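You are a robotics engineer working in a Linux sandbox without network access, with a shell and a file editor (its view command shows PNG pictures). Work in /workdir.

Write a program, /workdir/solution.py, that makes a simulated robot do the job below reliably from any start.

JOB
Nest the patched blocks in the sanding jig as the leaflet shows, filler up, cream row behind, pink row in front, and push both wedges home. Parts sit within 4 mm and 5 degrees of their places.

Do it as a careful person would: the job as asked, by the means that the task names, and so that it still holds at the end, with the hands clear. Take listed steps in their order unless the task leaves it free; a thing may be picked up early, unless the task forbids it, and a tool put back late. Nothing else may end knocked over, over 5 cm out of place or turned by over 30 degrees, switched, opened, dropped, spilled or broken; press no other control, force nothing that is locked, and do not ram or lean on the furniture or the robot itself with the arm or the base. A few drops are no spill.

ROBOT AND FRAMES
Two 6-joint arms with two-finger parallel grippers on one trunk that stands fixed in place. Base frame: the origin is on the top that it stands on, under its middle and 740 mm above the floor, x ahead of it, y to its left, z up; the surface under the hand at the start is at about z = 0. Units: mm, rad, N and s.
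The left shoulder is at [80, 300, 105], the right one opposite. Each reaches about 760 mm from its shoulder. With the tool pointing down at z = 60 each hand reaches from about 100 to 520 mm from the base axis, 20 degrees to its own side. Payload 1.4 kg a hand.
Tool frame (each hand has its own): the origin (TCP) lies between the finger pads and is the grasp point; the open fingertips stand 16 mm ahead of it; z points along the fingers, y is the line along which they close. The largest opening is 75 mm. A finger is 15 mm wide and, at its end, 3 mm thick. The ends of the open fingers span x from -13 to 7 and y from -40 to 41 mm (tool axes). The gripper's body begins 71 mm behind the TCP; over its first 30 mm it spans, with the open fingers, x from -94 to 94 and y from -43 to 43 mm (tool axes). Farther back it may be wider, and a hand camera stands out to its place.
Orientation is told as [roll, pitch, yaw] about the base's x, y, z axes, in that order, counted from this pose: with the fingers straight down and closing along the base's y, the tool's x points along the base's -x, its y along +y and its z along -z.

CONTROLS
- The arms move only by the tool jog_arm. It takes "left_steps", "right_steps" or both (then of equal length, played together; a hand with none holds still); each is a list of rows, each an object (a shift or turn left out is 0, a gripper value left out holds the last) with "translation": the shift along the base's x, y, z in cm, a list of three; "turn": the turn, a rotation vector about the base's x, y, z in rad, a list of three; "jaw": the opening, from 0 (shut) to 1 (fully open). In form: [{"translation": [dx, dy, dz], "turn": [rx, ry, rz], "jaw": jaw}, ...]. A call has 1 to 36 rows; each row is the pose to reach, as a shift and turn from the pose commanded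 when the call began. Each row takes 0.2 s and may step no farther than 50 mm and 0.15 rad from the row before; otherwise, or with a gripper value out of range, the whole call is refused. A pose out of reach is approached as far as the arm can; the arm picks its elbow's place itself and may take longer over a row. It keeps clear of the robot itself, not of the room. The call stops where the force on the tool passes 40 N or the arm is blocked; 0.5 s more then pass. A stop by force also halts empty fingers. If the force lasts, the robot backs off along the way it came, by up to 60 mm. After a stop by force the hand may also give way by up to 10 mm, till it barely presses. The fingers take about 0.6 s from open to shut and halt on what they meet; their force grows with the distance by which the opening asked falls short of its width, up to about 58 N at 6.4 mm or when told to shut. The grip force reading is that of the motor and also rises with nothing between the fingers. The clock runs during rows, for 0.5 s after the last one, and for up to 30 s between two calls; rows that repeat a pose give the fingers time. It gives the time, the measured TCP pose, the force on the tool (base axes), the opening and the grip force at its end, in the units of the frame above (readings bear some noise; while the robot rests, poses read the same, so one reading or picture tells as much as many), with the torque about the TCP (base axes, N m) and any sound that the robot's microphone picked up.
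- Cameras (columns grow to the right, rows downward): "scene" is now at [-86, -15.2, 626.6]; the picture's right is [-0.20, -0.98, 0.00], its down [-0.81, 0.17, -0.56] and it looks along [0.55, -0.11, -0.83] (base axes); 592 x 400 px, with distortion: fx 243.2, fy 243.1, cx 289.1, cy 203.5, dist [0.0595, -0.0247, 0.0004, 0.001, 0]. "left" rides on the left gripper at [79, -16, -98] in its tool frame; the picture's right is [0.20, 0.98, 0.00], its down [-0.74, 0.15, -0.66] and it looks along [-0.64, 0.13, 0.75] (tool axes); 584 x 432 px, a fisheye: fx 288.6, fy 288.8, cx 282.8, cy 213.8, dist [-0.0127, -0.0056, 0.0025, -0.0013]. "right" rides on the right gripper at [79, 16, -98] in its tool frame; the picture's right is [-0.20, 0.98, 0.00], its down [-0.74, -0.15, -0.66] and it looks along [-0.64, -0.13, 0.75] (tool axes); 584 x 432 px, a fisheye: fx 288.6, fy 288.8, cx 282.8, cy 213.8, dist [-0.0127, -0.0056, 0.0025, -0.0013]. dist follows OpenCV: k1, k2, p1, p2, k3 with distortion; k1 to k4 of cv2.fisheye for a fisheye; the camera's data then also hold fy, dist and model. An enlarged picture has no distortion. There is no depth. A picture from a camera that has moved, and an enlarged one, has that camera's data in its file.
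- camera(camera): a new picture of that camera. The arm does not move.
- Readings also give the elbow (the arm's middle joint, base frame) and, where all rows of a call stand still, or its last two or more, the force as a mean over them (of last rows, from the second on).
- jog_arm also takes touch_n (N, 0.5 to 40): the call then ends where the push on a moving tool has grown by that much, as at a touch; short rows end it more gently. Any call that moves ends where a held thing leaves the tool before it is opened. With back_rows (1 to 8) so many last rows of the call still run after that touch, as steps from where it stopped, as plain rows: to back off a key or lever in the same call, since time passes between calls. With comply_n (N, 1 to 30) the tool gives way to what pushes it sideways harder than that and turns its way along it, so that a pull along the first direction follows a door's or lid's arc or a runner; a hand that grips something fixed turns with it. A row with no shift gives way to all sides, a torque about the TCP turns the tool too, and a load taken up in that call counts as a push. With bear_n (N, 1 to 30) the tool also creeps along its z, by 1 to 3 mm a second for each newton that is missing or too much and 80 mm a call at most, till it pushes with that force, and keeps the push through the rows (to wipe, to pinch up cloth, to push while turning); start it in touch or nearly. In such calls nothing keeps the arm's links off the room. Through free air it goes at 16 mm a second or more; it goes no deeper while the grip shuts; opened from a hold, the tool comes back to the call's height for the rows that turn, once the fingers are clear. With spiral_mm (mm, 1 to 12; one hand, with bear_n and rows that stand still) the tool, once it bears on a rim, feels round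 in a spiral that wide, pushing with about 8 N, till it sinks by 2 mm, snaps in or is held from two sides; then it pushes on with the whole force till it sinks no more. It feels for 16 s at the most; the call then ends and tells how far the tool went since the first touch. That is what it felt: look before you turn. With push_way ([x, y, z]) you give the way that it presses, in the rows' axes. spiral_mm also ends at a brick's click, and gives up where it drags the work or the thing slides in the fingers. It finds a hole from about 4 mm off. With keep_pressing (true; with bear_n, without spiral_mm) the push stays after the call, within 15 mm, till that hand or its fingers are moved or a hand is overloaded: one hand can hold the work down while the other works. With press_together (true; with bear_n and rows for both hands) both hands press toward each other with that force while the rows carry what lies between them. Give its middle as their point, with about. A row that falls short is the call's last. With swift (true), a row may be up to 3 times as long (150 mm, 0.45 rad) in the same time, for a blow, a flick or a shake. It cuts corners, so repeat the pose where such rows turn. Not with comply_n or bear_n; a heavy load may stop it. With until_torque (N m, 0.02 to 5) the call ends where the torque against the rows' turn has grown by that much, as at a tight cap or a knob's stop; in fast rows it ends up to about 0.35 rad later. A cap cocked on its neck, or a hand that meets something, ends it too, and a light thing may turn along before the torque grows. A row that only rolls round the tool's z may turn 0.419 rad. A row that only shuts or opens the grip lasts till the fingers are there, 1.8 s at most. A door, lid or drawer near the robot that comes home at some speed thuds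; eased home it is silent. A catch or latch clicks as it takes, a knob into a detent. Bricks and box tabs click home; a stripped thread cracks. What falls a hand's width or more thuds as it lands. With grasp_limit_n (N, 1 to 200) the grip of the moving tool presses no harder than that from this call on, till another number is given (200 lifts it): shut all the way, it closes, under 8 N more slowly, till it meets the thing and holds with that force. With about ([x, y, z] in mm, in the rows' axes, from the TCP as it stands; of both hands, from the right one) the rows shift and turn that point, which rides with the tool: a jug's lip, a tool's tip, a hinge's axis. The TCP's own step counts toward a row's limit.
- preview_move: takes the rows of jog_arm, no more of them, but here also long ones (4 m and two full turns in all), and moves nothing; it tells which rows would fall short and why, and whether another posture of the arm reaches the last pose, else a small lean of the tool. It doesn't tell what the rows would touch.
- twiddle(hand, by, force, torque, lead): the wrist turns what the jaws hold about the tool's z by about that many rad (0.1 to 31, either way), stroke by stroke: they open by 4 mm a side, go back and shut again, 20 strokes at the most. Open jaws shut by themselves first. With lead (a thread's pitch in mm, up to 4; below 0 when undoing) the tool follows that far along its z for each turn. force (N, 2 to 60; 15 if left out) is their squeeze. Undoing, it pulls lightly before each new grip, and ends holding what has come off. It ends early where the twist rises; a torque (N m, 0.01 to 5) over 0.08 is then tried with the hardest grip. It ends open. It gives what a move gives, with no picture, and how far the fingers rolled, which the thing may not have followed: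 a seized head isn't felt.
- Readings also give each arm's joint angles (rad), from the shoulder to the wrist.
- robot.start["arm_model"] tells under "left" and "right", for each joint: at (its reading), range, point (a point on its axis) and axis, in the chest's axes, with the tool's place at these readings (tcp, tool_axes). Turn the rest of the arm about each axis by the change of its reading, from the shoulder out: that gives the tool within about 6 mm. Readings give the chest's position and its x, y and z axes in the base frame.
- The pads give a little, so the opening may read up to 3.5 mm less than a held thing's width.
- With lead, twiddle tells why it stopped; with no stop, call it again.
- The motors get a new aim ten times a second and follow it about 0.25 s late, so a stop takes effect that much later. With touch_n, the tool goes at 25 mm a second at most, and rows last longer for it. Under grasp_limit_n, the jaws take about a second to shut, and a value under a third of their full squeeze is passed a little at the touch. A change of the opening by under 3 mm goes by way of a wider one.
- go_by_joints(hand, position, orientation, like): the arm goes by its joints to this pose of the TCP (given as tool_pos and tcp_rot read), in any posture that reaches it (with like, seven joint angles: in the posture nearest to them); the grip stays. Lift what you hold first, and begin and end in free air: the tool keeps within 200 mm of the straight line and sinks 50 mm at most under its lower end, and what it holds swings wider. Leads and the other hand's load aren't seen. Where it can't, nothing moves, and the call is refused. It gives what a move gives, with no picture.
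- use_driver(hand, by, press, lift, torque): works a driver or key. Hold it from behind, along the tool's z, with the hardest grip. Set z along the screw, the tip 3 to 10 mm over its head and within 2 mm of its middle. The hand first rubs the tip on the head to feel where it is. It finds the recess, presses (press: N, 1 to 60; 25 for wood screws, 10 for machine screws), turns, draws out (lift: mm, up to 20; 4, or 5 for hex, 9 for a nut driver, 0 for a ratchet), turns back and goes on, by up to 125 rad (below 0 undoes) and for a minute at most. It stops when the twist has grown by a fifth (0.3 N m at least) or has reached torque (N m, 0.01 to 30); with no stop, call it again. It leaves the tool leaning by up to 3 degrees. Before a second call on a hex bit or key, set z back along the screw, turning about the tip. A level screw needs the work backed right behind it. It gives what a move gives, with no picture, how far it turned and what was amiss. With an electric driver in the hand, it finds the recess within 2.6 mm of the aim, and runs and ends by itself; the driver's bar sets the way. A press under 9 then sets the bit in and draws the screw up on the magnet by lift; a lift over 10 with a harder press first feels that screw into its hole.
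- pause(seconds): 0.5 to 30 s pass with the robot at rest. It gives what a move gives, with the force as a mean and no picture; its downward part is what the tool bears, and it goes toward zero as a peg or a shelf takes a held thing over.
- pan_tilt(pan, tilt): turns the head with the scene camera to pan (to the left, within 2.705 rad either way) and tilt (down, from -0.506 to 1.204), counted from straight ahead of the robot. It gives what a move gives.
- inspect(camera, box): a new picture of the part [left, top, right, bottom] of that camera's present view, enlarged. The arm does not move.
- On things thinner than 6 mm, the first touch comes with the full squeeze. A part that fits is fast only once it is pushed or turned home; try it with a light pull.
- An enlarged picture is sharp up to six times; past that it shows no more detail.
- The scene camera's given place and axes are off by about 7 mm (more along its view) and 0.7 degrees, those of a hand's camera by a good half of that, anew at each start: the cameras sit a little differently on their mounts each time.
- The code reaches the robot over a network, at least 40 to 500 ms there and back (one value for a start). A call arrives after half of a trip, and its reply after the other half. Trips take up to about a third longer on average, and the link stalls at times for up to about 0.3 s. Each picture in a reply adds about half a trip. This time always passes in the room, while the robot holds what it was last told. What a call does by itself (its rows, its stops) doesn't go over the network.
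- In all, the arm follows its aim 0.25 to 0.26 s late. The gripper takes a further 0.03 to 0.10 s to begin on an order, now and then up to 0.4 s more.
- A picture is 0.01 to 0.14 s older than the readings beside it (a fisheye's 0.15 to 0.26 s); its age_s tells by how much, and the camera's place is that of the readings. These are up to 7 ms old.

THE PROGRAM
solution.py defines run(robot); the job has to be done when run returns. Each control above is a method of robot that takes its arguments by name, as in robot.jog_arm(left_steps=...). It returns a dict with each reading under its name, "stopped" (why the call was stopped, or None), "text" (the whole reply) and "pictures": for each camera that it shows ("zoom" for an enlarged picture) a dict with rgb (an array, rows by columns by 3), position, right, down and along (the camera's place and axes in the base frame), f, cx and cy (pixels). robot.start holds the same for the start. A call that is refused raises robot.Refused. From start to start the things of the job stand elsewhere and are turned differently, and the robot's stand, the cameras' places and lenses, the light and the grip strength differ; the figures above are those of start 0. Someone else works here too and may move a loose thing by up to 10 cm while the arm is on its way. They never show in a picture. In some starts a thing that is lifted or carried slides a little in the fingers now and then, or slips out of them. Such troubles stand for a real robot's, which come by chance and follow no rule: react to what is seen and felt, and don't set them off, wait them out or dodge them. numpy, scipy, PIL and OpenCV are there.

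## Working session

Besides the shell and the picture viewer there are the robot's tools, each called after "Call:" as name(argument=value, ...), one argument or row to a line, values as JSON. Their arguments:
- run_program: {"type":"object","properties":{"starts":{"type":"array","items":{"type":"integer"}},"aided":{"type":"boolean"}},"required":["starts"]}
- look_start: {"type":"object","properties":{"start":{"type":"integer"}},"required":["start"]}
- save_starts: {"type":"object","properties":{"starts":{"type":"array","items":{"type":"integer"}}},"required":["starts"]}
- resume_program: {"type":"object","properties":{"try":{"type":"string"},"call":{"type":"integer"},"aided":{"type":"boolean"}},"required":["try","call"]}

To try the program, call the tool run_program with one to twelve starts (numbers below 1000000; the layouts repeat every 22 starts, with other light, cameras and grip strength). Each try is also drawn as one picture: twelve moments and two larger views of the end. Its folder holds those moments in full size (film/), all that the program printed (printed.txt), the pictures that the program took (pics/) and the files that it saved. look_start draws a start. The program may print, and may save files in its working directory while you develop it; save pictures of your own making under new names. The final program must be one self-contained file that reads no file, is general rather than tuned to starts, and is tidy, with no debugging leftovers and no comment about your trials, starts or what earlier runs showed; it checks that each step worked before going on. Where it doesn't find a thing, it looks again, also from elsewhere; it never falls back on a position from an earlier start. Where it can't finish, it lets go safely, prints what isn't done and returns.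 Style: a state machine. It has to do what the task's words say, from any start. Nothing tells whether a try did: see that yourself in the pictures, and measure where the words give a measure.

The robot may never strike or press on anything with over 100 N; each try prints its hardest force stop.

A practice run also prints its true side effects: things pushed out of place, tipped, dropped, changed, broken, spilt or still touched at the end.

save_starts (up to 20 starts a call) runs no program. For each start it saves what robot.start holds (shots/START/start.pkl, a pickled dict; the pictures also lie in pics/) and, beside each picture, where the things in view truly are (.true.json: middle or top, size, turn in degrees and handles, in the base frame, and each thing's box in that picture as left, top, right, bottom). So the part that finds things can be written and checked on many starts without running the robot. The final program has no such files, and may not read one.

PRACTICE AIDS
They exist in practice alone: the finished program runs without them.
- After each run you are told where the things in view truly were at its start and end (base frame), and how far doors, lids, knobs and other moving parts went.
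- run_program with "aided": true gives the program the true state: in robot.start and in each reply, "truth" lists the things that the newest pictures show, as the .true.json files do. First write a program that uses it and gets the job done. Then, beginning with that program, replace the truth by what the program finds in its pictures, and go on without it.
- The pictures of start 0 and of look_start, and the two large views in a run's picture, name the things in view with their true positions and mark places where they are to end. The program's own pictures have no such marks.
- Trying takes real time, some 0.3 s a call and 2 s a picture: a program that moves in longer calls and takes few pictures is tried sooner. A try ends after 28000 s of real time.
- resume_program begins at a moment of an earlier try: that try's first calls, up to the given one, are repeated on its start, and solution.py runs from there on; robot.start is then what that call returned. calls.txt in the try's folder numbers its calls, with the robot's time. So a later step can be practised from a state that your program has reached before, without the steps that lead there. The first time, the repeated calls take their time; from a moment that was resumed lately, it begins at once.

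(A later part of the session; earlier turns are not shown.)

```bash
cd /workdir && ls && ls src runs && cat build.py devhead.py && cat src/a_geom.py src/b_model.py
```

```text
build.py
data0.py
devbase.py
devhead.py
dv.py
kin.py
kin0.py
lay
mont.py
old
pics
runs
shots
solution.py
src
start0
t0.py
t_jig.py
t_kin.py
t_sv.py
v
vis0.py
runs:
002_start0
003_start15
004_start0
005_start0
006_start0
007_start0
007_start1
007_start6
008_start0
008_start10
008_start11
008_start2
008_start3
008_start4
008_start5
008_start7
008_start8
008_start9
009_start15
009_start16
009_start19
010_start19
010_start7

src:
a_geom.py
b_model.py
c_view.py
d_find.py
e_arm.py
f_scene.py
z_collect.py
"""python3 build.py dev|final [last module] -> solution.py"""
import sys,glob,re,os
def build(mode,extra=None):
    files=sorted(f for f in glob.glob('/workdir/src/[a-y]_*.py'))+([f'/workdir/src/{extra}.py'] if extra else [])
    out=[]
    for f in files:
        t=open(f).read();t=re.sub(r'^from [a-z]_\w+ import \*\n+','',t,flags=re.M)
        if mode=='final': t=re.sub(r'^.*#dev\n','',t,flags=re.M)
        out.append(t.strip('\n'))
    text='\n\n\n'.join(out)+'\n'
    if mode=='final': return (open('/workdir/src/head.txt').read() if os.path.exists('/workdir/src/head.txt') else '')+text
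    return open('/workdir/devhead.py').read()+text+'\n_main = run\ndef run(robot): _dev_run(robot, _main)\n'
if __name__=='__main__':
    t=build(*sys.argv[1:]);compile(t,'solution.py','exec');open('/workdir/solution.py','w').write(t);print(len(t.splitlines()),'lines')
import pickle as _pickle, time as _time, traceback as _tb
import numpy as np
U = np.array([1, 1, 1, 57.3, 57.3, 57.3])
np.set_printoptions(precision=2, suppress=True, linewidth=220)
_TRACE, _LOG = [], []
def xyw(p): return np.array([p[0, 3], p[1, 3], np.degrees(np.arctan2(p[1, 0], p[0, 0]))])
def trace(*a):
    _TRACE.append(f"[{len(_LOG) - 1}] " + " ".join(f"{x:.2f}" if isinstance(x, float) else str(x) for x in a))
    if _ECHO: _ECHO[0](_TRACE[-1])
_ECHO = []
def _strip(r):
    d = {k: v for k, v in r.items() if k != "pictures"}
    d["pictures"] = {c: {k: v for k, v in p.items() if k != "rgb"} for c, p in r.get("pictures", {}).items()}
    return d
class _Logged:
    def __init__(s, robot):
        s._r, s.start, s.Refused = robot, robot.start, robot.Refused
        _LOG.append(("start", {}, _strip(robot.start), _time.time(), _time.process_time()))
    def __getattr__(s, name):
        def call(**k):
            try: r = getattr(s._r, name)(**k)
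            except s.Refused as e:
                _LOG.append((name, k, {"refused": str(e), "pictures": {}}, _time.time(), _time.process_time())); raise
            _LOG.append((name, k, _strip(r), _time.time(), _time.process_time()))
            return r
        return call
def _dev_run(robot, main):
    try: main(_Logged(robot))
    except Exception: trace(_tb.format_exc()); print(_tb.format_exc()[-600:])
    finally:
        _pickle.dump(_LOG, open("log.pkl", "wb")); open("trace.txt", "w").write("\n".join(_TRACE) + "\n")
        print("calls", len(_LOG), "real", round(_time.time() - _LOG[0][3]), "cpu", round(_time.process_time() - _LOG[0][4]))
import cv2
import numpy as np
from scipy.optimize import linear_sum_assignment
from scipy.spatial import ConvexHull
from scipy.spatial.transform import Rotation

DEG = np.pi / 180


# ---------------------------------------------------------------- poses (4 x 4, mm)

def shift(x=0.0, y=0.0, z=0.0):
    pose = np.eye(4)
    pose[:3, 3] = x, y, z
    return pose


def turn(x=0.0, y=0.0, z=0.0):
    """The turn by the rotation vector (x, y, z)."""
    pose = np.eye(4)
    pose[:3, :3] = cv2.Rodrigues(np.array([x, y, z], float))[0]
    return pose


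def planar(x, y, yaw, z=0.0):
    return shift(x, y, z) @ turn(z=yaw)


def inverse(pose):
    back = np.eye(4)
    back[:3, :3] = pose[:3, :3].T
    back[:3, 3] = -pose[:3, :3].T @ pose[:3, 3]
    return back


def apply(pose, points):
    return np.asarray(points, float) @ pose[:3, :3].T + pose[:3, 3]


def nudged(pose, step):
    """The pose shifted by step[:3] and turned about its own origin by step[3:] (outer axes)."""
    new = turn(*step[3:]) @ pose
    new[:3, 3] = pose[:3, 3] + step[:3]
    return new


def step_between(old, new):
    """The step that nudges old to new."""
    rotvec = Rotation.from_matrix(new[:3, :3] @ old[:3, :3].T).as_rotvec()
    return np.r_[new[:3, 3] - old[:3, 3], rotvec]


def apart(a, b):
    """The distance and the angle between two poses."""
    step = step_between(a, b)
    return np.linalg.norm(step[:3]), np.linalg.norm(step[3:])


def lever(offset):
    """Takes a body's step at one point to its step at a point that far off."""
    matrix = np.eye(6)
    matrix[:3, 3:] = np.cross(np.eye(3), offset).T
    return matrix


def line(a, b, pitch):
    """Poses from a (left out) to b, at most pitch mm apart; a turn counts at 300 mm a radian."""
    step = step_between(a, b)
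    count = int(max(np.linalg.norm(step[:3]), 300 * np.linalg.norm(step[3:])) / pitch) + 1
    return [nudged(a, step * (k + 1) / count) for k in range(count)]


def raised(pose, height):
    return shift(z=height) @ pose


def yaw_of(pose):
    return np.arctan2(pose[1, 0], pose[0, 0])


def tilt_of(pose):
    return np.arccos(np.clip(pose[2, 2], -1, 1))


def levelled(pose, z):
    return planar(pose[0, 3], pose[1, 3], yaw_of(pose), z)


def wrap(angle):
    return (angle + np.pi) % (2 * np.pi) - np.pi


def spread(mm_xy, mm_z, deg_tilt, deg_yaw):
    """A covariance of pose steps."""
    return np.diag(np.square([mm_xy, mm_xy, mm_z, deg_tilt * DEG, deg_tilt * DEG, deg_yaw * DEG]) + 1e-12)


def draws(covariance, count):
    """Trial steps that cover a covariance, the first of them being none."""
    unit = np.random.default_rng(0).normal(size=(count, 6))
    unit[0] = 0
    return unit @ np.linalg.cholesky(covariance).T


def lattice(*axes):
    """All combinations of the values on the axes, one to a row."""
    return np.stack(np.meshgrid(*axes, indexing="ij"), -1).reshape(-1, len(axes)).astype(float)


# ---------------------------------------------------------------- shapes

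def box(x0, x1, y0, y1):
    return [(x0, y0), (x1, y0), (x1, y1), (x0, y1)]


def prism(outline, z0, z1):
    return np.array([[(x, y, z) for x, y in outline] for z in (z0, z1)], float)


class Shape:
    """Convex solids, each a lower and an upper ring of corners, with samples along their edges.

    Plain solids have no samples. Ovals (x, y, z, long radius, short radius, yaw) are marks on top.
    """

    def __init__(self, solids, plain=(), ovals=(), pitch=2.5):
        self.solids = list(solids) + list(plain)
        self.faces = [np.unique(ConvexHull(s.reshape(-1, 3)).equations.round(6), axis=0)
                      for s in self.solids]
        self.corners = np.concatenate([s.reshape(-1, 3) for s in self.solids])
        self.low, self.high = self.corners.min(0), self.corners.max(0)
        self.height = self.high[2]
        self.radius = np.linalg.norm(self.corners, axis=1).max()
        rows = []
        for k, solid in enumerate(solids):
            own = np.concatenate(list(self._edges(solid, pitch)))
            for faces in self.faces[:k] + self.faces[k + 1:len(solids)]:
                own = own[(own[:, :3] @ faces[:, :3].T + faces[:, 3]).max(1) > 0.7]
            rows.append(own)
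        self.rim = np.concatenate(rows)[:, :3]
        for x, y, z, a, b, yaw in ovals:
            t = np.linspace(0, 2 * np.pi, int(2 * (a + b)), endpoint=False)[:, None]
            c, s, one = np.cos(t), np.sin(t), np.ones_like(t)
            rows.append(np.hstack([apply(planar(x, y, yaw, z), np.hstack([a * c, b * s, 0 * t])),
                                   apply(turn(z=yaw), np.hstack([-a * s, b * c, 0 * t])),
                                   one * [0, 0, 1, 0, 0, 1, 0.6]]))
        self.ovals = ovals
        rows = np.concatenate(rows)
        self.points = rows[:, :3]
        self.tangents = rows[:, 3:6] / np.linalg.norm(rows[:, 3:6], axis=1, keepdims=True)
        self.sides = rows[:, 6:12].reshape(-1, 2, 3)
        self.weights = rows[:, 12]

    @staticmethod
    def _edges(solid, pitch):
        low, high = solid
        count, middle = len(low), solid.mean((0, 1))

        def normal(a, b, on_face):
            n = np.cross(a, b)
            return n / np.linalg.norm(n) * np.sign(n @ (on_face - middle))

        walls = [normal(high[(i + 1) % count] - low[i], high[i] - low[(i + 1) % count],
                        solid[:, [i, (i + 1) % count]].mean((0, 1))) for i in range(count)]
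        foot, top = (normal(r[2] - r[0], r[3] - r[1], r.mean(0)) for r in solid)
        for i in range(count):
            j = (i + 1) % count
            for a, b, n1, n2, weight in ((high[i], high[j], top, walls[i], 1.0),
                                         (low[i], high[i], walls[i - 1], walls[i], 0.7),
                                         (low[i], low[j], foot, walls[i], 0.3)):
                n = max(1, int(np.linalg.norm(b - a) / pitch))
                at = a + (b - a) * ((np.arange(n) + 0.5) / n)[:, None]
                yield np.hstack([at, np.tile(np.r_[b - a, n1, n2, weight], (n, 1))])

    def gap(self, points):
        """A lower bound of each point's distance from the shape; below 0 inside it."""
        return np.min([(points @ f[:, :3].T + f[:, 3]).max(-1) for f in self.faces], axis=0)

    def hides(self, eye, points):
        """Which points lie behind the shape as seen from the eye (all in the shape's frame)."""
        hidden = np.zeros(len(points), bool)
        for faces in self.faces:
            start = faces[:, :3] @ eye + faces[:, 3] + 0.2
            drop = start - (points @ faces[:, :3].T + faces[:, 3] + 0.2)
            cross = start / np.where(np.abs(drop) < 1e-9, 1e-9, drop)
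            enter = np.where(drop > -1e-9, cross, 0).max(1)
            leave = np.where(drop <= -1e-9, cross, 1).min(1)
            hidden |= np.maximum(enter, 0) < np.minimum(leave, 1)
        return hidden


class Thing:
    def __init__(self, kind, shape, pose):
        self.kind, self.shape, self.pose = kind, shape, pose

    def at(self, pose):
        return Thing(self.kind, self.shape, pose)

    def gap(self, points):
        return self.shape.gap(apply(inverse(self.pose), points))

    def least_gap(self, points, limit):
        """The least distance of the points from the thing, if it is under the limit."""
        local = apply(inverse(self.pose), points)
        near = local[((local > self.shape.low - limit) & (local < self.shape.high + limit)).all(1)]
        return min(limit, self.shape.gap(near).min()) if len(near) else limit


def clearance(points, things, limit):
    """The least distance of the points from all the things, up to the limit."""
    low, high = points.min(0) - limit, points.max(0) + limit
    near = [thing for thing in things
            if np.linalg.norm(np.clip(thing.pose[:3, 3], low, high) - thing.pose[:3, 3]) < thing.shape.radius]
    return min([thing.least_gap(points, limit) for thing in near], default=limit)
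from a_geom import *


# ---------------------------------------------------------------- the parts and the jig

FOOT = 1.0      # lower edges are eased, so they show this much above what they stand on
BOARD = 18.0    # top of the jig's board
FENCE = 32.0    # top of its fence, rails, teeth and cleats

BLOCK = Shape([prism([(-41.9, -17.9), (41.9, -17.9), (7, 17.9), (-7, 17.9)], FOOT, 31)],
              ovals=[(10.5, 3, 31, 3.9, 3.9, 0), (-13, -7, 31, 6.5, 4.5, 20 * DEG)])
BAR = Shape([prism(box(-171, 171, -10, 10), FOOT, 20)], pitch=3)
WEDGE = Shape([prism([(-50, 19), (-50, 7), (34, -7), (34, 19)], FOOT, 24), prism(box(34, 50, -19, 19), FOOT, 24)])
SHAPES = {"cream": BLOCK, "pink": BLOCK, "bar": BAR, "wedge": WEDGE}
COUNTS = {"cream": 6, "pink": 6, "bar": 2, "wedge": 2}


def jig_shape():
    """The origin lies on the table under the middle of the fence's face; x is back, y is left."""
    outlines = [box(0, 20, -190, 190), box(-107, 0, 172, 190), box(-107, 0, -190, -172)]
    for a, b in ((-2.3, -34), (-58.2, -90.1)):
        outlines += [[(a, 172), (a, 165), (b, 134.2), (b, 172)], [(a, -172), (a, -134.2), (b, -165.1), (b, -172)]]
    for left, right in ((125, 65), (-45, -105)):
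        outlines.append([(-158.2, left), (-127.5, left), (-137.5, right), (-158.2, right)])
    screws = [(10.3, y) for y in (-160, 0, 160)] + [(-148, y) for y in (112, 78, -58, -92)]
    return Shape([prism(outline, BOARD + FOOT, FENCE) for outline in outlines],
                 plain=[prism(box(-197, 24, -195, 195), 0, BOARD)],
                 ovals=[(x, y, FENCE, 4, 4, 0) for x, y in screws], pitch=3)


def leaflet_shape():
    """The origin lies in the middle of the card's foot."""
    def slab(depth):
        return np.array([prism(box(0, depth, -210, 210), 0, 0)[0], prism(box(135, 137, -210, 210), 265, 265)[0]])

    return Shape([slab(2)], plain=[slab(195)], pitch=8)


JIG, LEAFLET = jig_shape(), leaflet_shape()


class Place:
    """Where a part belongs, in the jig's frame."""

    def __init__(self, name, kind, x, y, yaw):
        self.name, self.kind, self.pose = name, kind, planar(x, y, yaw * DEG, BOARD)


def row_of(kind, x, order):
    return [Place(f"{kind} block {k + 1} from the left", kind, x, 124.25 - 49.7 * k, -90 if k % 2 else 90)
            for k in order]


MIDDLE_BAR, FRONT_BAR = Place("middle bar", "bar", -46, 0, 90), Place("front bar", "bar", -102, 0, 90)
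CREAM_ROW, PINK_ROW = row_of("cream", -18, (0, 1, 5, 4, 3, 2)), row_of("pink", -74, (5, 4, 0, 1, 2, 3))
WEDGES = [Place("left wedge", "wedge", -131, 95.5, -90), Place("right wedge", "wedge", -131, -74.5, -90)]
PLACES = [MIDDLE_BAR] + CREAM_ROW + PINK_ROW + [FRONT_BAR] + WEDGES


# ---------------------------------------------------------------- the robot

SIDES = {"left": 1, "right": -1}
UPPER_ARM, FOREARM, CRANK, WRIST = 264.0, np.hypot(245, 60), np.arctan2(60, 245), 74.0
TCP_FROM_WRIST = np.array([44.0, 0.0, 166.25])
JOINT_LOW = np.array([-2.583, -1.536, 0.035, -1.536, 0.035, -2.059])
JOINT_HIGH = np.array([3.019, 2.059, 3.054, 1.536, 3.107, 2.059])
DOWN = np.diag([-1.0, 1.0, -1.0, 1.0])
TIP = 16.0      # the fingertips stand this far ahead of the TCP
WIDEST = 75.0


def arm_base(side):
    return np.array([60.0, 300.0 * side, 0.0])


def arm_frames(side, q):
    """The frames after each of the six joints, and the tool's."""
    waist = shift(*arm_base(side)) @ turn(z=-side * q[0])
    shoulder = waist @ shift(20, 0, 105) @ turn(y=q[1])
    elbow = shoulder @ shift(z=UPPER_ARM) @ turn(y=q[2])
    pitch = elbow @ shift(-60, 0, 245) @ turn(y=q[3] - np.pi)
    yaw = pitch @ shift(z=-WRIST) @ turn(x=side * (q[4] - np.pi / 2))
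    roll = yaw @ turn(z=side * q[5])
    return waist, shoulder, elbow, pitch, yaw, roll, roll @ DOWN @ shift(*TCP_FROM_WRIST)


def tool_at(side, q):
    return arm_frames(side, q)[-1]


def joints_for(side, tools):
    """The joint angles for one or many tool poses; not a number where the arm is too short."""
    tools = np.asarray(tools)
    axes = tools[..., :3, :3] @ DOWN[:3, :3]
    wrist = tools[..., :3, 3] - tools[..., :3, :3] @ TCP_FROM_WRIST - arm_base(side)
    bearing = np.arctan2(wrist[..., 1], wrist[..., 0])
    c, s = np.cos(bearing)[..., None], np.sin(bearing)[..., None]
    ahead, across = c * axes[..., 0, :] + s * axes[..., 1, :], c * axes[..., 1, :] - s * axes[..., 0, :]
    pitch = np.arctan2(ahead[..., 2], axes[..., 2, 2])
    out = np.hypot(wrist[..., 0], wrist[..., 1]) - 20 + WRIST * np.sin(pitch)
    up = wrist[..., 2] - 105 + WRIST * np.cos(pitch)
    cosine = (out ** 2 + up ** 2 - UPPER_ARM ** 2 - FOREARM ** 2) / (2 * UPPER_ARM * FOREARM)
    bend = np.arccos(np.where(np.abs(cosine) <= 1, cosine, np.nan))
    lift = np.arctan2(out, up) - np.arctan2(FOREARM * np.sin(bend), UPPER_ARM + FOREARM * np.cos(bend))
    return np.stack([-side * bearing, lift, bend + CRANK, pitch + np.pi - lift - bend - CRANK,
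                     np.pi / 2 - side * np.arcsin(np.clip(across[..., 2], -1, 1)),
                     side * np.arctan2(across[..., 0], across[..., 1])], -1)


def room_in_joints(side, tools):
    """How far (rad) the joints stay from their limits and the elbow from straight; -1 out of reach."""
    q = joints_for(side, tools)
    room = np.minimum(np.minimum(q - JOINT_LOW, JOINT_HIGH - q).min(-1), (q[..., 2] - CRANK - 0.2) / 2)
    return np.nan_to_num(room, nan=-1.0)


def finger_shape(sign):
    sections = [(5.9, -5.05, 0.1, 2.87, 16), (6, -17.5, 0.07, 5.32, 2.05),
                (6.2, -29.8, 0.9, 7.6, -11.5), (6.4, -54.65, 2.56, 18.96, -39.3)]
    rings = [[(near, sign * outer, z), (near, sign * inner, z), (far, sign * inner, z),
              (0.6 * far + 0.4 * near, sign * outer, z)] for near, far, inner, outer, z in sections]
    carriage = prism(box(-55, 7, sign * 1, sign * 27), -62, -38)
    shape = Shape([np.array([root, end]) for end, root in zip(rings, rings[1:])], plain=[carriage], pitch=2)
    shape.weights = np.where(shape.points[:, 2] > -36, 1.0, 0.0)
    return shape


def boxes(*bounds):
    return Shape([prism(box(*bound[:4]), *bound[4:]) for bound in bounds], pitch=20)


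FINGERS = {sign: finger_shape(sign) for sign in (1, -1)}
PALM = boxes((-94, 12, -50, 50, -170, -60))
CAMERA_CASE = boxes((10, 98, -43, 43, -130, -71))
LINKS = [boxes((-38, 48, -38, 38, 0, 135)),
         boxes((-33, 33, -36, 36, -30, 190), (-42, 42, -48, 48, 190, 303)),
         boxes((-95, 35, -44, 44, -38, 100), (-95, -25, -40, 40, 100, 275)),
         boxes((-40, 40, -42, 42, -108, 33))]
MAST = Shape([prism(box(-60, 60, -60, 60), 0, 45), prism(box(-35, 30, -30, 30), 45, 600)], pitch=20)
STAND = [Thing("mast", MAST, shift(-60))] + [
    Thing("plinth", boxes((-42, 42, -105, 105, 0, 8)), shift(*arm_base(side))) for side in (1, -1)]


def fingers_of(tool, opening):
    return [Thing("finger", FINGERS[sign], tool @ shift(y=sign * opening / 2)) for sign in (1, -1)]


def hand_of(tool, opening):
    return fingers_of(tool, opening) + [Thing("palm", PALM, tool), Thing("camera", CAMERA_CASE, tool)]


def links_of(side, q):
    return [Thing("link", shape, frame) for shape, frame in zip(LINKS, arm_frames(side, q))]
```

```bash
cd /workdir && cat src/c_view.py src/d_find.py
```

```text
from b_model import *


# ---------------------------------------------------------------- pictures and edge fitting

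class View:
    """One picture with its lens, the camera's believed pose and a mask of what is of no use."""

    def __init__(self, picture, pose=None):
        self.rgb = np.ascontiguousarray(picture["rgb"])
        self.focal = np.array([picture["f"], picture.get("fy", picture["f"])], float)
        self.centre = np.array([picture["cx"], picture["cy"]], float)
        self.model, self.dist = picture.get("model"), picture.get("dist")
        self.told = np.eye(4)
        axes = np.array([picture["right"], picture["down"], picture["along"]], float).T
        self.told[:3, :3] = Rotation.from_matrix(axes).as_matrix()
        self.told[:3, 3] = picture["position"]
        self.pose = self.told if pose is None else pose
        self.smooth = cv2.GaussianBlur(self.rgb.astype(np.float32), (0, 0), 0.6)
        self.masked = np.zeros(self.rgb.shape[:2], np.uint8)
        if self.model == "fisheye":
            rim = cv2.morphologyEx((self.rgb.max(2) < 12).astype(np.uint8), cv2.MORPH_OPEN, np.ones((15, 15)))
            self.masked = cv2.dilate(rim, np.ones((13, 13)))
        self.masked[:2] = self.masked[-2:] = self.masked[:, :2] = self.masked[:, -2:] = 1

    def project(self, points):
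        local = (points - self.pose[:3, 3]) @ self.pose[:3, :3]
        k = self.dist
        if self.model == "fisheye":
            r = np.hypot(local[..., 0], local[..., 1]) + 1e-9
            t = np.minimum(np.arctan2(r, local[..., 2]), 1.6)
            s = t * t
            flat = local[..., :2] * (t * (1 + s * (k[0] + s * (k[1] + s * (k[2] + s * k[3])))) / r)[..., None]
        else:
            flat = local[..., :2] / np.maximum(local[..., 2:], 1e-3)
            if self.model == "radial":
                x, y = flat[..., 0], flat[..., 1]
                s = np.minimum(x * x + y * y, 2.6)
                gain = 1 + s * (k[0] + s * (k[1] + s * k[4]))
                flat = np.stack([x * gain + 2 * k[2] * x * y + k[3] * (s + 2 * x * x),
                                 y * gain + 2 * k[3] * x * y + k[2] * (s + 2 * y * y)], -1)
        return np.clip(flat * self.focal + self.centre, -9999, 9999)

    def usable(self, pixels):
        rows, cols = self.masked.shape
        at = np.rint(pixels).astype(int)
        return self.masked[np.clip(at[..., 1], 0, rows - 1), np.clip(at[..., 0], 0, cols - 1)] == 0

    def colours(self, pixels):
        """The picture's colours at an n x m array of pixels."""
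        at = pixels.astype(np.float32)
        return cv2.remap(self.smooth, at[..., 0], at[..., 1], cv2.INTER_LINEAR, borderMode=cv2.BORDER_REPLICATE)

    def cover(self, things):
        """The pixels that the things take up."""
        cover = np.zeros_like(self.masked)
        shares = np.linspace(0, 1, 9)[:, None, None, None]
        for thing in things:
            for solid in thing.shape.solids:
                corners = apply(thing.pose, solid.reshape(-1, 3))
                points = (corners + shares * (corners[:, None] - corners)).reshape(-1, 3)
                points = points[(points - self.pose[:3, 3]) @ self.pose[:3, 2] > 10]
                if len(points):
                    cv2.fillConvexPoly(cover, cv2.convexHull(np.rint(self.project(points)).astype(np.int32)), 1)
        return cover

    def mask_out(self, things, margin=3):
        self.masked |= cv2.dilate(self.cover(things), np.ones((2 * margin + 1,) * 2))

    def shows(self, points, things):
        """Which points are in the picture and not behind one of the things."""
        eye, seen = self.pose[:3, 3], self.usable(self.project(points))
        for thing in things:
            rays, to = points[seen] - eye, thing.pose[:3, 3] - eye
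            share = np.clip(rays @ to / (rays * rays).sum(1), 0, 1)
            near = np.flatnonzero(seen)[np.linalg.norm(to - rays * share[:, None], axis=1) < thing.shape.radius]
            if len(near):
                back = inverse(thing.pose)
                seen[near] = ~thing.shape.hides(apply(back, eye), apply(back, points[near]))
        return seen

    def edges(self, things, others=(), outline_only=False):
        """The edge samples of the things that show: points, tangents, weights, whose they are."""
        columns = []
        for k, thing in enumerate(things):
            shape = thing.shape
            sight = apply(inverse(thing.pose), self.pose[:3, 3]) - shape.points
            facing = np.einsum("nij,nj->ni", shape.sides, sight) / np.linalg.norm(sight, axis=1)[:, None]
            most, least = facing.max(1), facing.min(1)
            keep = (most > 0.12) & (shape.weights > 0) & ((least < 0) | (least > (2 if outline_only else 0.08)))
            columns.append((apply(thing.pose, shape.points[keep]), shape.tangents[keep] @ thing.pose[:3, :3].T,
                            shape.weights[keep], np.full(keep.sum(), k)))
        columns = [np.concatenate(column) for column in zip(*columns)]
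        seen = self.shows(columns[0], list(things) + [other for other in others if other not in things])
        return [column[seen] for column in columns]

    def trace(self, points, tangents):
        """Where edge samples lie in the picture, their normals there, and how much each counts."""
        pixels = self.project(points)
        along = self.project(points + 0.2 * tangents) - pixels
        length = np.linalg.norm(along, axis=1) + 1e-9
        return pixels, along[:, ::-1] * [-1, 1] / length[:, None], np.minimum(1, length / 0.15) * self.usable(pixels)

    def contrast(self, pixels, normals, reach, step=0.5):
        """Colour contrast across each edge sample, at offsets of up to reach pixels."""
        offsets = np.arange(-reach - 2 * step, reach + 2.01 * step, step)
        across = pixels[:, None] + normals[:, None] * offsets[:, None]
        along = normals[:, None, ::-1] * [-1, 1]
        profile = sum(self.colours(across + k * along) for k in (-1.2, 0, 1.2)) / 3
        change = profile[:, 2:] - profile[:, :-2]
        grey = change.mean(2, keepdims=True)
        return offsets[1:-1], np.sqrt(3 * grey[..., 0] ** 2 + 4 * ((change - grey) ** 2).sum(2))

    def find_edges(self, pixels, normals, reach):
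        """Offset and strength of the best edge near each sample."""
        offsets, strength = self.contrast(pixels, normals, reach)
        inner = strength[:, 1:-1]
        peak = (inner >= strength[:, :-2]) & (inner > strength[:, 2:])
        merit = peak * np.sqrt(inner) * np.exp(-0.9 * (offsets[1:-1] / reach) ** 2)
        rows, k = np.arange(len(pixels)), merit.argmax(1) + 1
        a, b, c = strength[rows, k - 1], strength[rows, k], strength[rows, k + 1]
        found = offsets[k] + 0.5 * np.clip(0.5 * (a - c) / np.minimum(a - 2 * b + c, -1e-6), -1, 1)
        return found, b * peak.any(1)

    def slopes(self, points, pixels, normals, about):
        """How each sample moves along its normal per step of its body about the given point."""
        grad = np.stack([((self.project(points + 0.05 * axis) - pixels) * normals).sum(1) / 0.05
                         for axis in np.eye(3)], 1)
        return np.hstack([grad, np.cross(points - about, grad)])

    def support(self, things, others=(), outline_only=False):
        """For each thing, the weight of its edges that the picture bears out and of all that show."""
        points, tangents, weights, whose = self.edges(things, others, outline_only)
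        if not len(points):
            return np.zeros((2, len(things)))
        pixels, normals, counts = self.trace(points, tangents)
        found, strength = self.find_edges(pixels, normals, 2.5)
        borne = (np.abs(found) < 1.2) & (strength > 5)
        return np.array([np.bincount(whose, weights * counts * share, len(things)) for share in (borne, 1)])


def agreement(views, things, others=(), outline_only=False):
    """The share of the things' visible edges that the views bear out, and their weight."""
    borne, shown = sum(view.support(things, others, outline_only) for view in views).sum(1)
    return borne / max(shown, 1e-6), shown


EDGE_NOISE = 1.2


def edge_equations(view, points, tangents, weights, about, reach):
    """Slopes, offsets and weights of the edge samples as they are found in the view."""
    if not len(points):
        return np.zeros((0, 6)), np.zeros(0), np.zeros(0)
    pixels, normals, counts = view.trace(points, tangents)
    found, strength = view.find_edges(pixels, normals, reach)
    return view.slopes(points, pixels, normals, about), found, weights * counts * np.clip((strength - 3) / 12, 0, 1)


def refine(pose, prior, covariance, equations, reaches):
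    """Robust fit of a pose to edges. equations(pose, reach, afresh) searches them in each round."""
    stiffness = np.linalg.inv(covariance)
    for k, reach in enumerate(reaches):
        rows = equations(pose, reach, k in (0, len(reaches) - 2))
        slopes, found, weights = (np.concatenate(column) for column in zip(*rows))
        off, step = step_between(prior, pose), np.zeros(6)
        for softness in (0.6, 0.3, 0.2):
            trust = weights / (1 + ((found - slopes @ step) / (softness * reach)) ** 2) ** 2 / EDGE_NOISE ** 2
            normal = slopes.T @ (slopes * trust[:, None]) + stiffness
            step = np.linalg.solve(normal, slopes.T @ (trust * found) - stiffness @ off)
        pose = nudged(pose, step)
    return pose, np.linalg.inv(normal)


def fit_thing(views, thing, others, covariance, reaches=(5, 3, 2, 2), prior=None):
    """Move the thing to where the views show it. Returns the covariance of its pose."""
    samples = {}

    def equations(pose, reach, afresh):
        thing.pose = pose
        for view in views if afresh else ():
            points, tangents, weights, _ = view.edges([thing], others)
            samples[view] = apply(inverse(pose), points), tangents @ pose[:3, :3], weights
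        return [edge_equations(view, apply(pose, points), tangents @ pose[:3, :3].T, weights, pose[:3, 3], reach)
                for view, (points, tangents, weights) in samples.items()]

    thing.pose, left = refine(thing.pose, thing.pose if prior is None else prior, covariance, equations, reaches)
    return left


def fit_camera(views, things, others, covariance, reaches=(5, 3, 2, 2), prior=None, outline_only=False):
    """Move the camera that took all the views to where they fit the things (one list for each view)."""
    samples = {}

    def equations(pose, reach, afresh):
        for view, own in zip(views, things):
            view.pose = pose
            if afresh:
                samples[view] = view.edges(own, others, outline_only)[:3]
        rows = [edge_equations(view, *samples[view], pose[:3, 3], reach) for view in views]
        return [(-slopes, found, weights) for slopes, found, weights in rows]

    start = views[0].pose
    pose, left = refine(start, start if prior is None else prior, covariance, equations, reaches)
    for view in views:
        view.pose = pose
    return left


def best_steps(view, things, others, about, steps, count=1, blur=1.5, outline_only=False):
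    """Of many trial steps of the things about a point, those that lay most edges on contrast."""
    points, tangents, weights, _ = view.edges(things, others, outline_only)
    if len(points) < 5:
        return np.zeros((1, 6))
    some = slice(None, None, 1 + len(points) // 400)
    pixels, normals, counts = view.trace(points[some], tangents[some])
    moves = view.slopes(points[some], pixels, normals, about).astype(np.float32) @ steps.T.astype(np.float32)
    reach = min(70, int(np.abs(moves).max()) + 2)
    offsets, strength = view.contrast(pixels, normals, reach, step=1.0)
    strength = np.sqrt(np.clip(strength - 4, 0, 50)).astype(np.float32)
    strength *= view.usable(pixels[:, None] + normals[:, None] * offsets[:, None])
    strength = cv2.GaussianBlur(strength, (int(blur * 3) * 2 + 1, 1), blur)
    at = np.clip(np.rint(moves - offsets[0]).astype(np.int32), 0, len(offsets) - 1)
    scores = (weights[some] * counts) @ np.take_along_axis(strength, at, 1)
    chosen = []
    while len(chosen) < count and scores.max() >= 0:
        chosen.append(scores.argmax())
        scores[np.abs(moves - moves[:, chosen[-1:]]).mean(0) < 2 * blur] = -1
    return steps[chosen]
from c_view import *


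# ---------------------------------------------------------------- finding things

# Tones are log(red / green), log(green / blue) and log(green), each less that of the table.
TONES = {BLOCK: ((-0.17, -0.12, 0.28), (0.2, 0.13, 1.5)), BAR: ((0.17, 0.07, -0.8), (0.45, 0.35, 0.1)),
         WEDGE: ((0.55, -0.5, -3.0), (4.0, 1.0, 0.2)), JIG: ((0.08, 0.16, -0.2), (0.32, 0.5, 0.7))}
TONE_SLACK = np.array([0.08, 0.08, 0.25])
LYING = spread(3, 0.001, 0.001, 4)


def tones_of(rgb):
    red, green, blue = np.moveaxis(np.log(rgb + 4.0), -1, 0)
    return np.stack([red - green, green - blue, green], -1)


def likeness(tones, shape):
    low, high = TONES[shape]
    return np.clip(1 - np.maximum(low - tones, tones - high) / TONE_SLACK, 0, 1).prod(-1)


class Area:
    """A level rectangle, given by a frame and its bounds in that frame."""

    def __init__(self, frame, x, y):
        self.frame, self.x, self.y = frame, x, y

    def grid(self, pitch, z):
        x, y = np.meshgrid(np.arange(*self.x, pitch), np.arange(*self.y, pitch))
        return apply(self.frame, np.stack([x, y, np.full(x.shape, z)], -1))


def note_table_tone(view, area, things):
    """Gives the view the tone of the bare table in it."""
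    pixels = view.project(area.grid(8, 0)).reshape(-1, 2)
    pixels = np.rint(pixels[view.usable(pixels)]).astype(int)
    bare = pixels[view.cover(things)[pixels[:, 1], pixels[:, 0]] == 0]
    samples = view.smooth[bare[:, 1], bare[:, 0]] if len(bare) > 20 else view.smooth.reshape(-1, 3)
    view.table = np.median(tones_of(samples), axis=0)


def top_face(shape, pitch):
    """Samples of the shape's top: along its outline, their directions, and inside it."""
    on_top = (shape.points[:, 2] > shape.height - 0.1) & (shape.weights == 1)
    some = slice(None, None, 1 + on_top.sum() // 70)
    tangents = shape.tangents[on_top][some]
    inside = lattice(np.arange(shape.low[0], shape.high[0], pitch), np.arange(shape.low[1], shape.high[1], pitch),
                     [shape.height])
    inside = inside[shape.gap(inside - [0, 0, 3]) < -2.5]
    for x, y, _, radius, _, _ in shape.ovals:
        inside = inside[np.hypot(inside[:, 0] - x, inside[:, 1] - y) > radius + 1.5]
    inside = inside[np.random.default_rng(0).permutation(len(inside))[:30]]
    return shape.points[on_top][some], np.arctan2(tangents[:, 1], tangents[:, 0]), inside


def plan_of(views, shape, ground):
    """The views laid on a plane: how much each spot is an edge in 18 directions, and of the shape's tone."""
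    total = np.zeros(ground.shape[:2] + (4,), np.float32)
    for view in views:
        pixels = view.project(ground)
        valid = cv2.erode(view.usable(pixels).astype(np.uint8), np.ones((3, 3))).astype(np.float32)
        tones = (tones_of(view.colours(pixels)) - view.table).astype(np.float32)
        gx, gy = (cv2.Sobel(tones, -1, *order, scale=1 / 8) * np.float32([2.5, 2.5, 1]) for order in ((1, 0), (0, 1)))
        norm = (gx * gx + gy * gy).sum(2) + 0.04 ** 2
        layers = (gy * gy - gx * gx).sum(2) / norm, -2 * (gx * gy).sum(2) / norm, likeness(tones, shape), valid
        total += np.dstack(layers) * valid[..., None]
    unseen = total[..., 3] == 0
    cosine, sine, tone = np.moveaxis(total[..., :3] / np.maximum(total[..., 3:], 1), -1, 0)
    edges = [np.clip((cosine * np.cos(a) + sine * np.sin(a) - 0.4) / 0.5, 0, 1) for a in np.arange(18) * 20 * DEG]
    return ([np.where(unseen, 0.3, cv2.GaussianBlur(edge, (0, 0), 0.7)).astype(np.float32) for edge in edges],
            np.where(unseen, 0.3, tone).astype(np.float32))


def candidates(views, shape, area, floor, count, pitch=2.0):
    """The likeliest poses of the shape, lying on the given floor within the area."""
    ground = area.grid(pitch, floor + shape.height)
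    edges, tone = plan_of(views, shape, ground)
    outline, directions, inside = top_face(shape, 3)
    rows, cols = tone.shape
    pad = int(shape.radius / pitch) + 2
    edges, tone = [np.pad(edge, pad) for edge in edges], np.pad(tone, pad)

    def mean_over(maps, points, yaw):
        total = np.zeros((rows, cols), np.float32)
        for layer, (x, y) in zip(maps, np.rint(apply(turn(z=yaw), points)[:, :2] / pitch).astype(int) + pad):
            total += layer[y:y + rows, x:x + cols]
        return total / len(points)

    best, best_yaw = np.zeros((2, rows, cols), np.float32)
    for yaw in np.arange(0, np.pi if shape is BAR else 2 * np.pi, 1.8 * pitch / shape.radius):
        bins = np.rint((directions + yaw) / (10 * DEG)).astype(int) % 18
        score = mean_over([edges[k] for k in bins], outline, yaw) * mean_over([tone] * len(inside), inside, yaw)
        best_yaw[score > best] = yaw
        np.maximum(best, score, out=best)
    poses = []
    while len(poses) < count and best.max() > 0.12:
        row, col = np.unravel_index(best.argmax(), best.shape)
        poses.append(planar(*ground[row, col, :2], best_yaw[row, col] + yaw_of(area.frame), floor))
        cv2.circle(best, (int(col), int(row)), int((70 if shape is BAR else 14) / pitch), 0, -1,) if shape is not BAR \
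            else cv2.ellipse(best, (int(col), int(row)), (int(120 / pitch), int(8 / pitch)),
                             float(best_yaw[row, col] / DEG), 0, 360, 0, -1)
    return poses


def top_tones(views, thing, others):
    """The tones at those spots on the thing's top that the views show."""
    points = apply(thing.pose, top_face(thing.shape, 3)[2])
    tones = [tones_of(view.colours(view.project(points)[None])[0])[view.shows(points, others)] - view.table
             for view in views]
    return np.concatenate(tones)


def in_sight(views, thing):
    """The views that have a fair part of the thing in them."""
    points = apply(thing.pose, thing.shape.rim[::5])
    return [view for view in views if view.usable(view.project(points)).mean() > 0.15]
```

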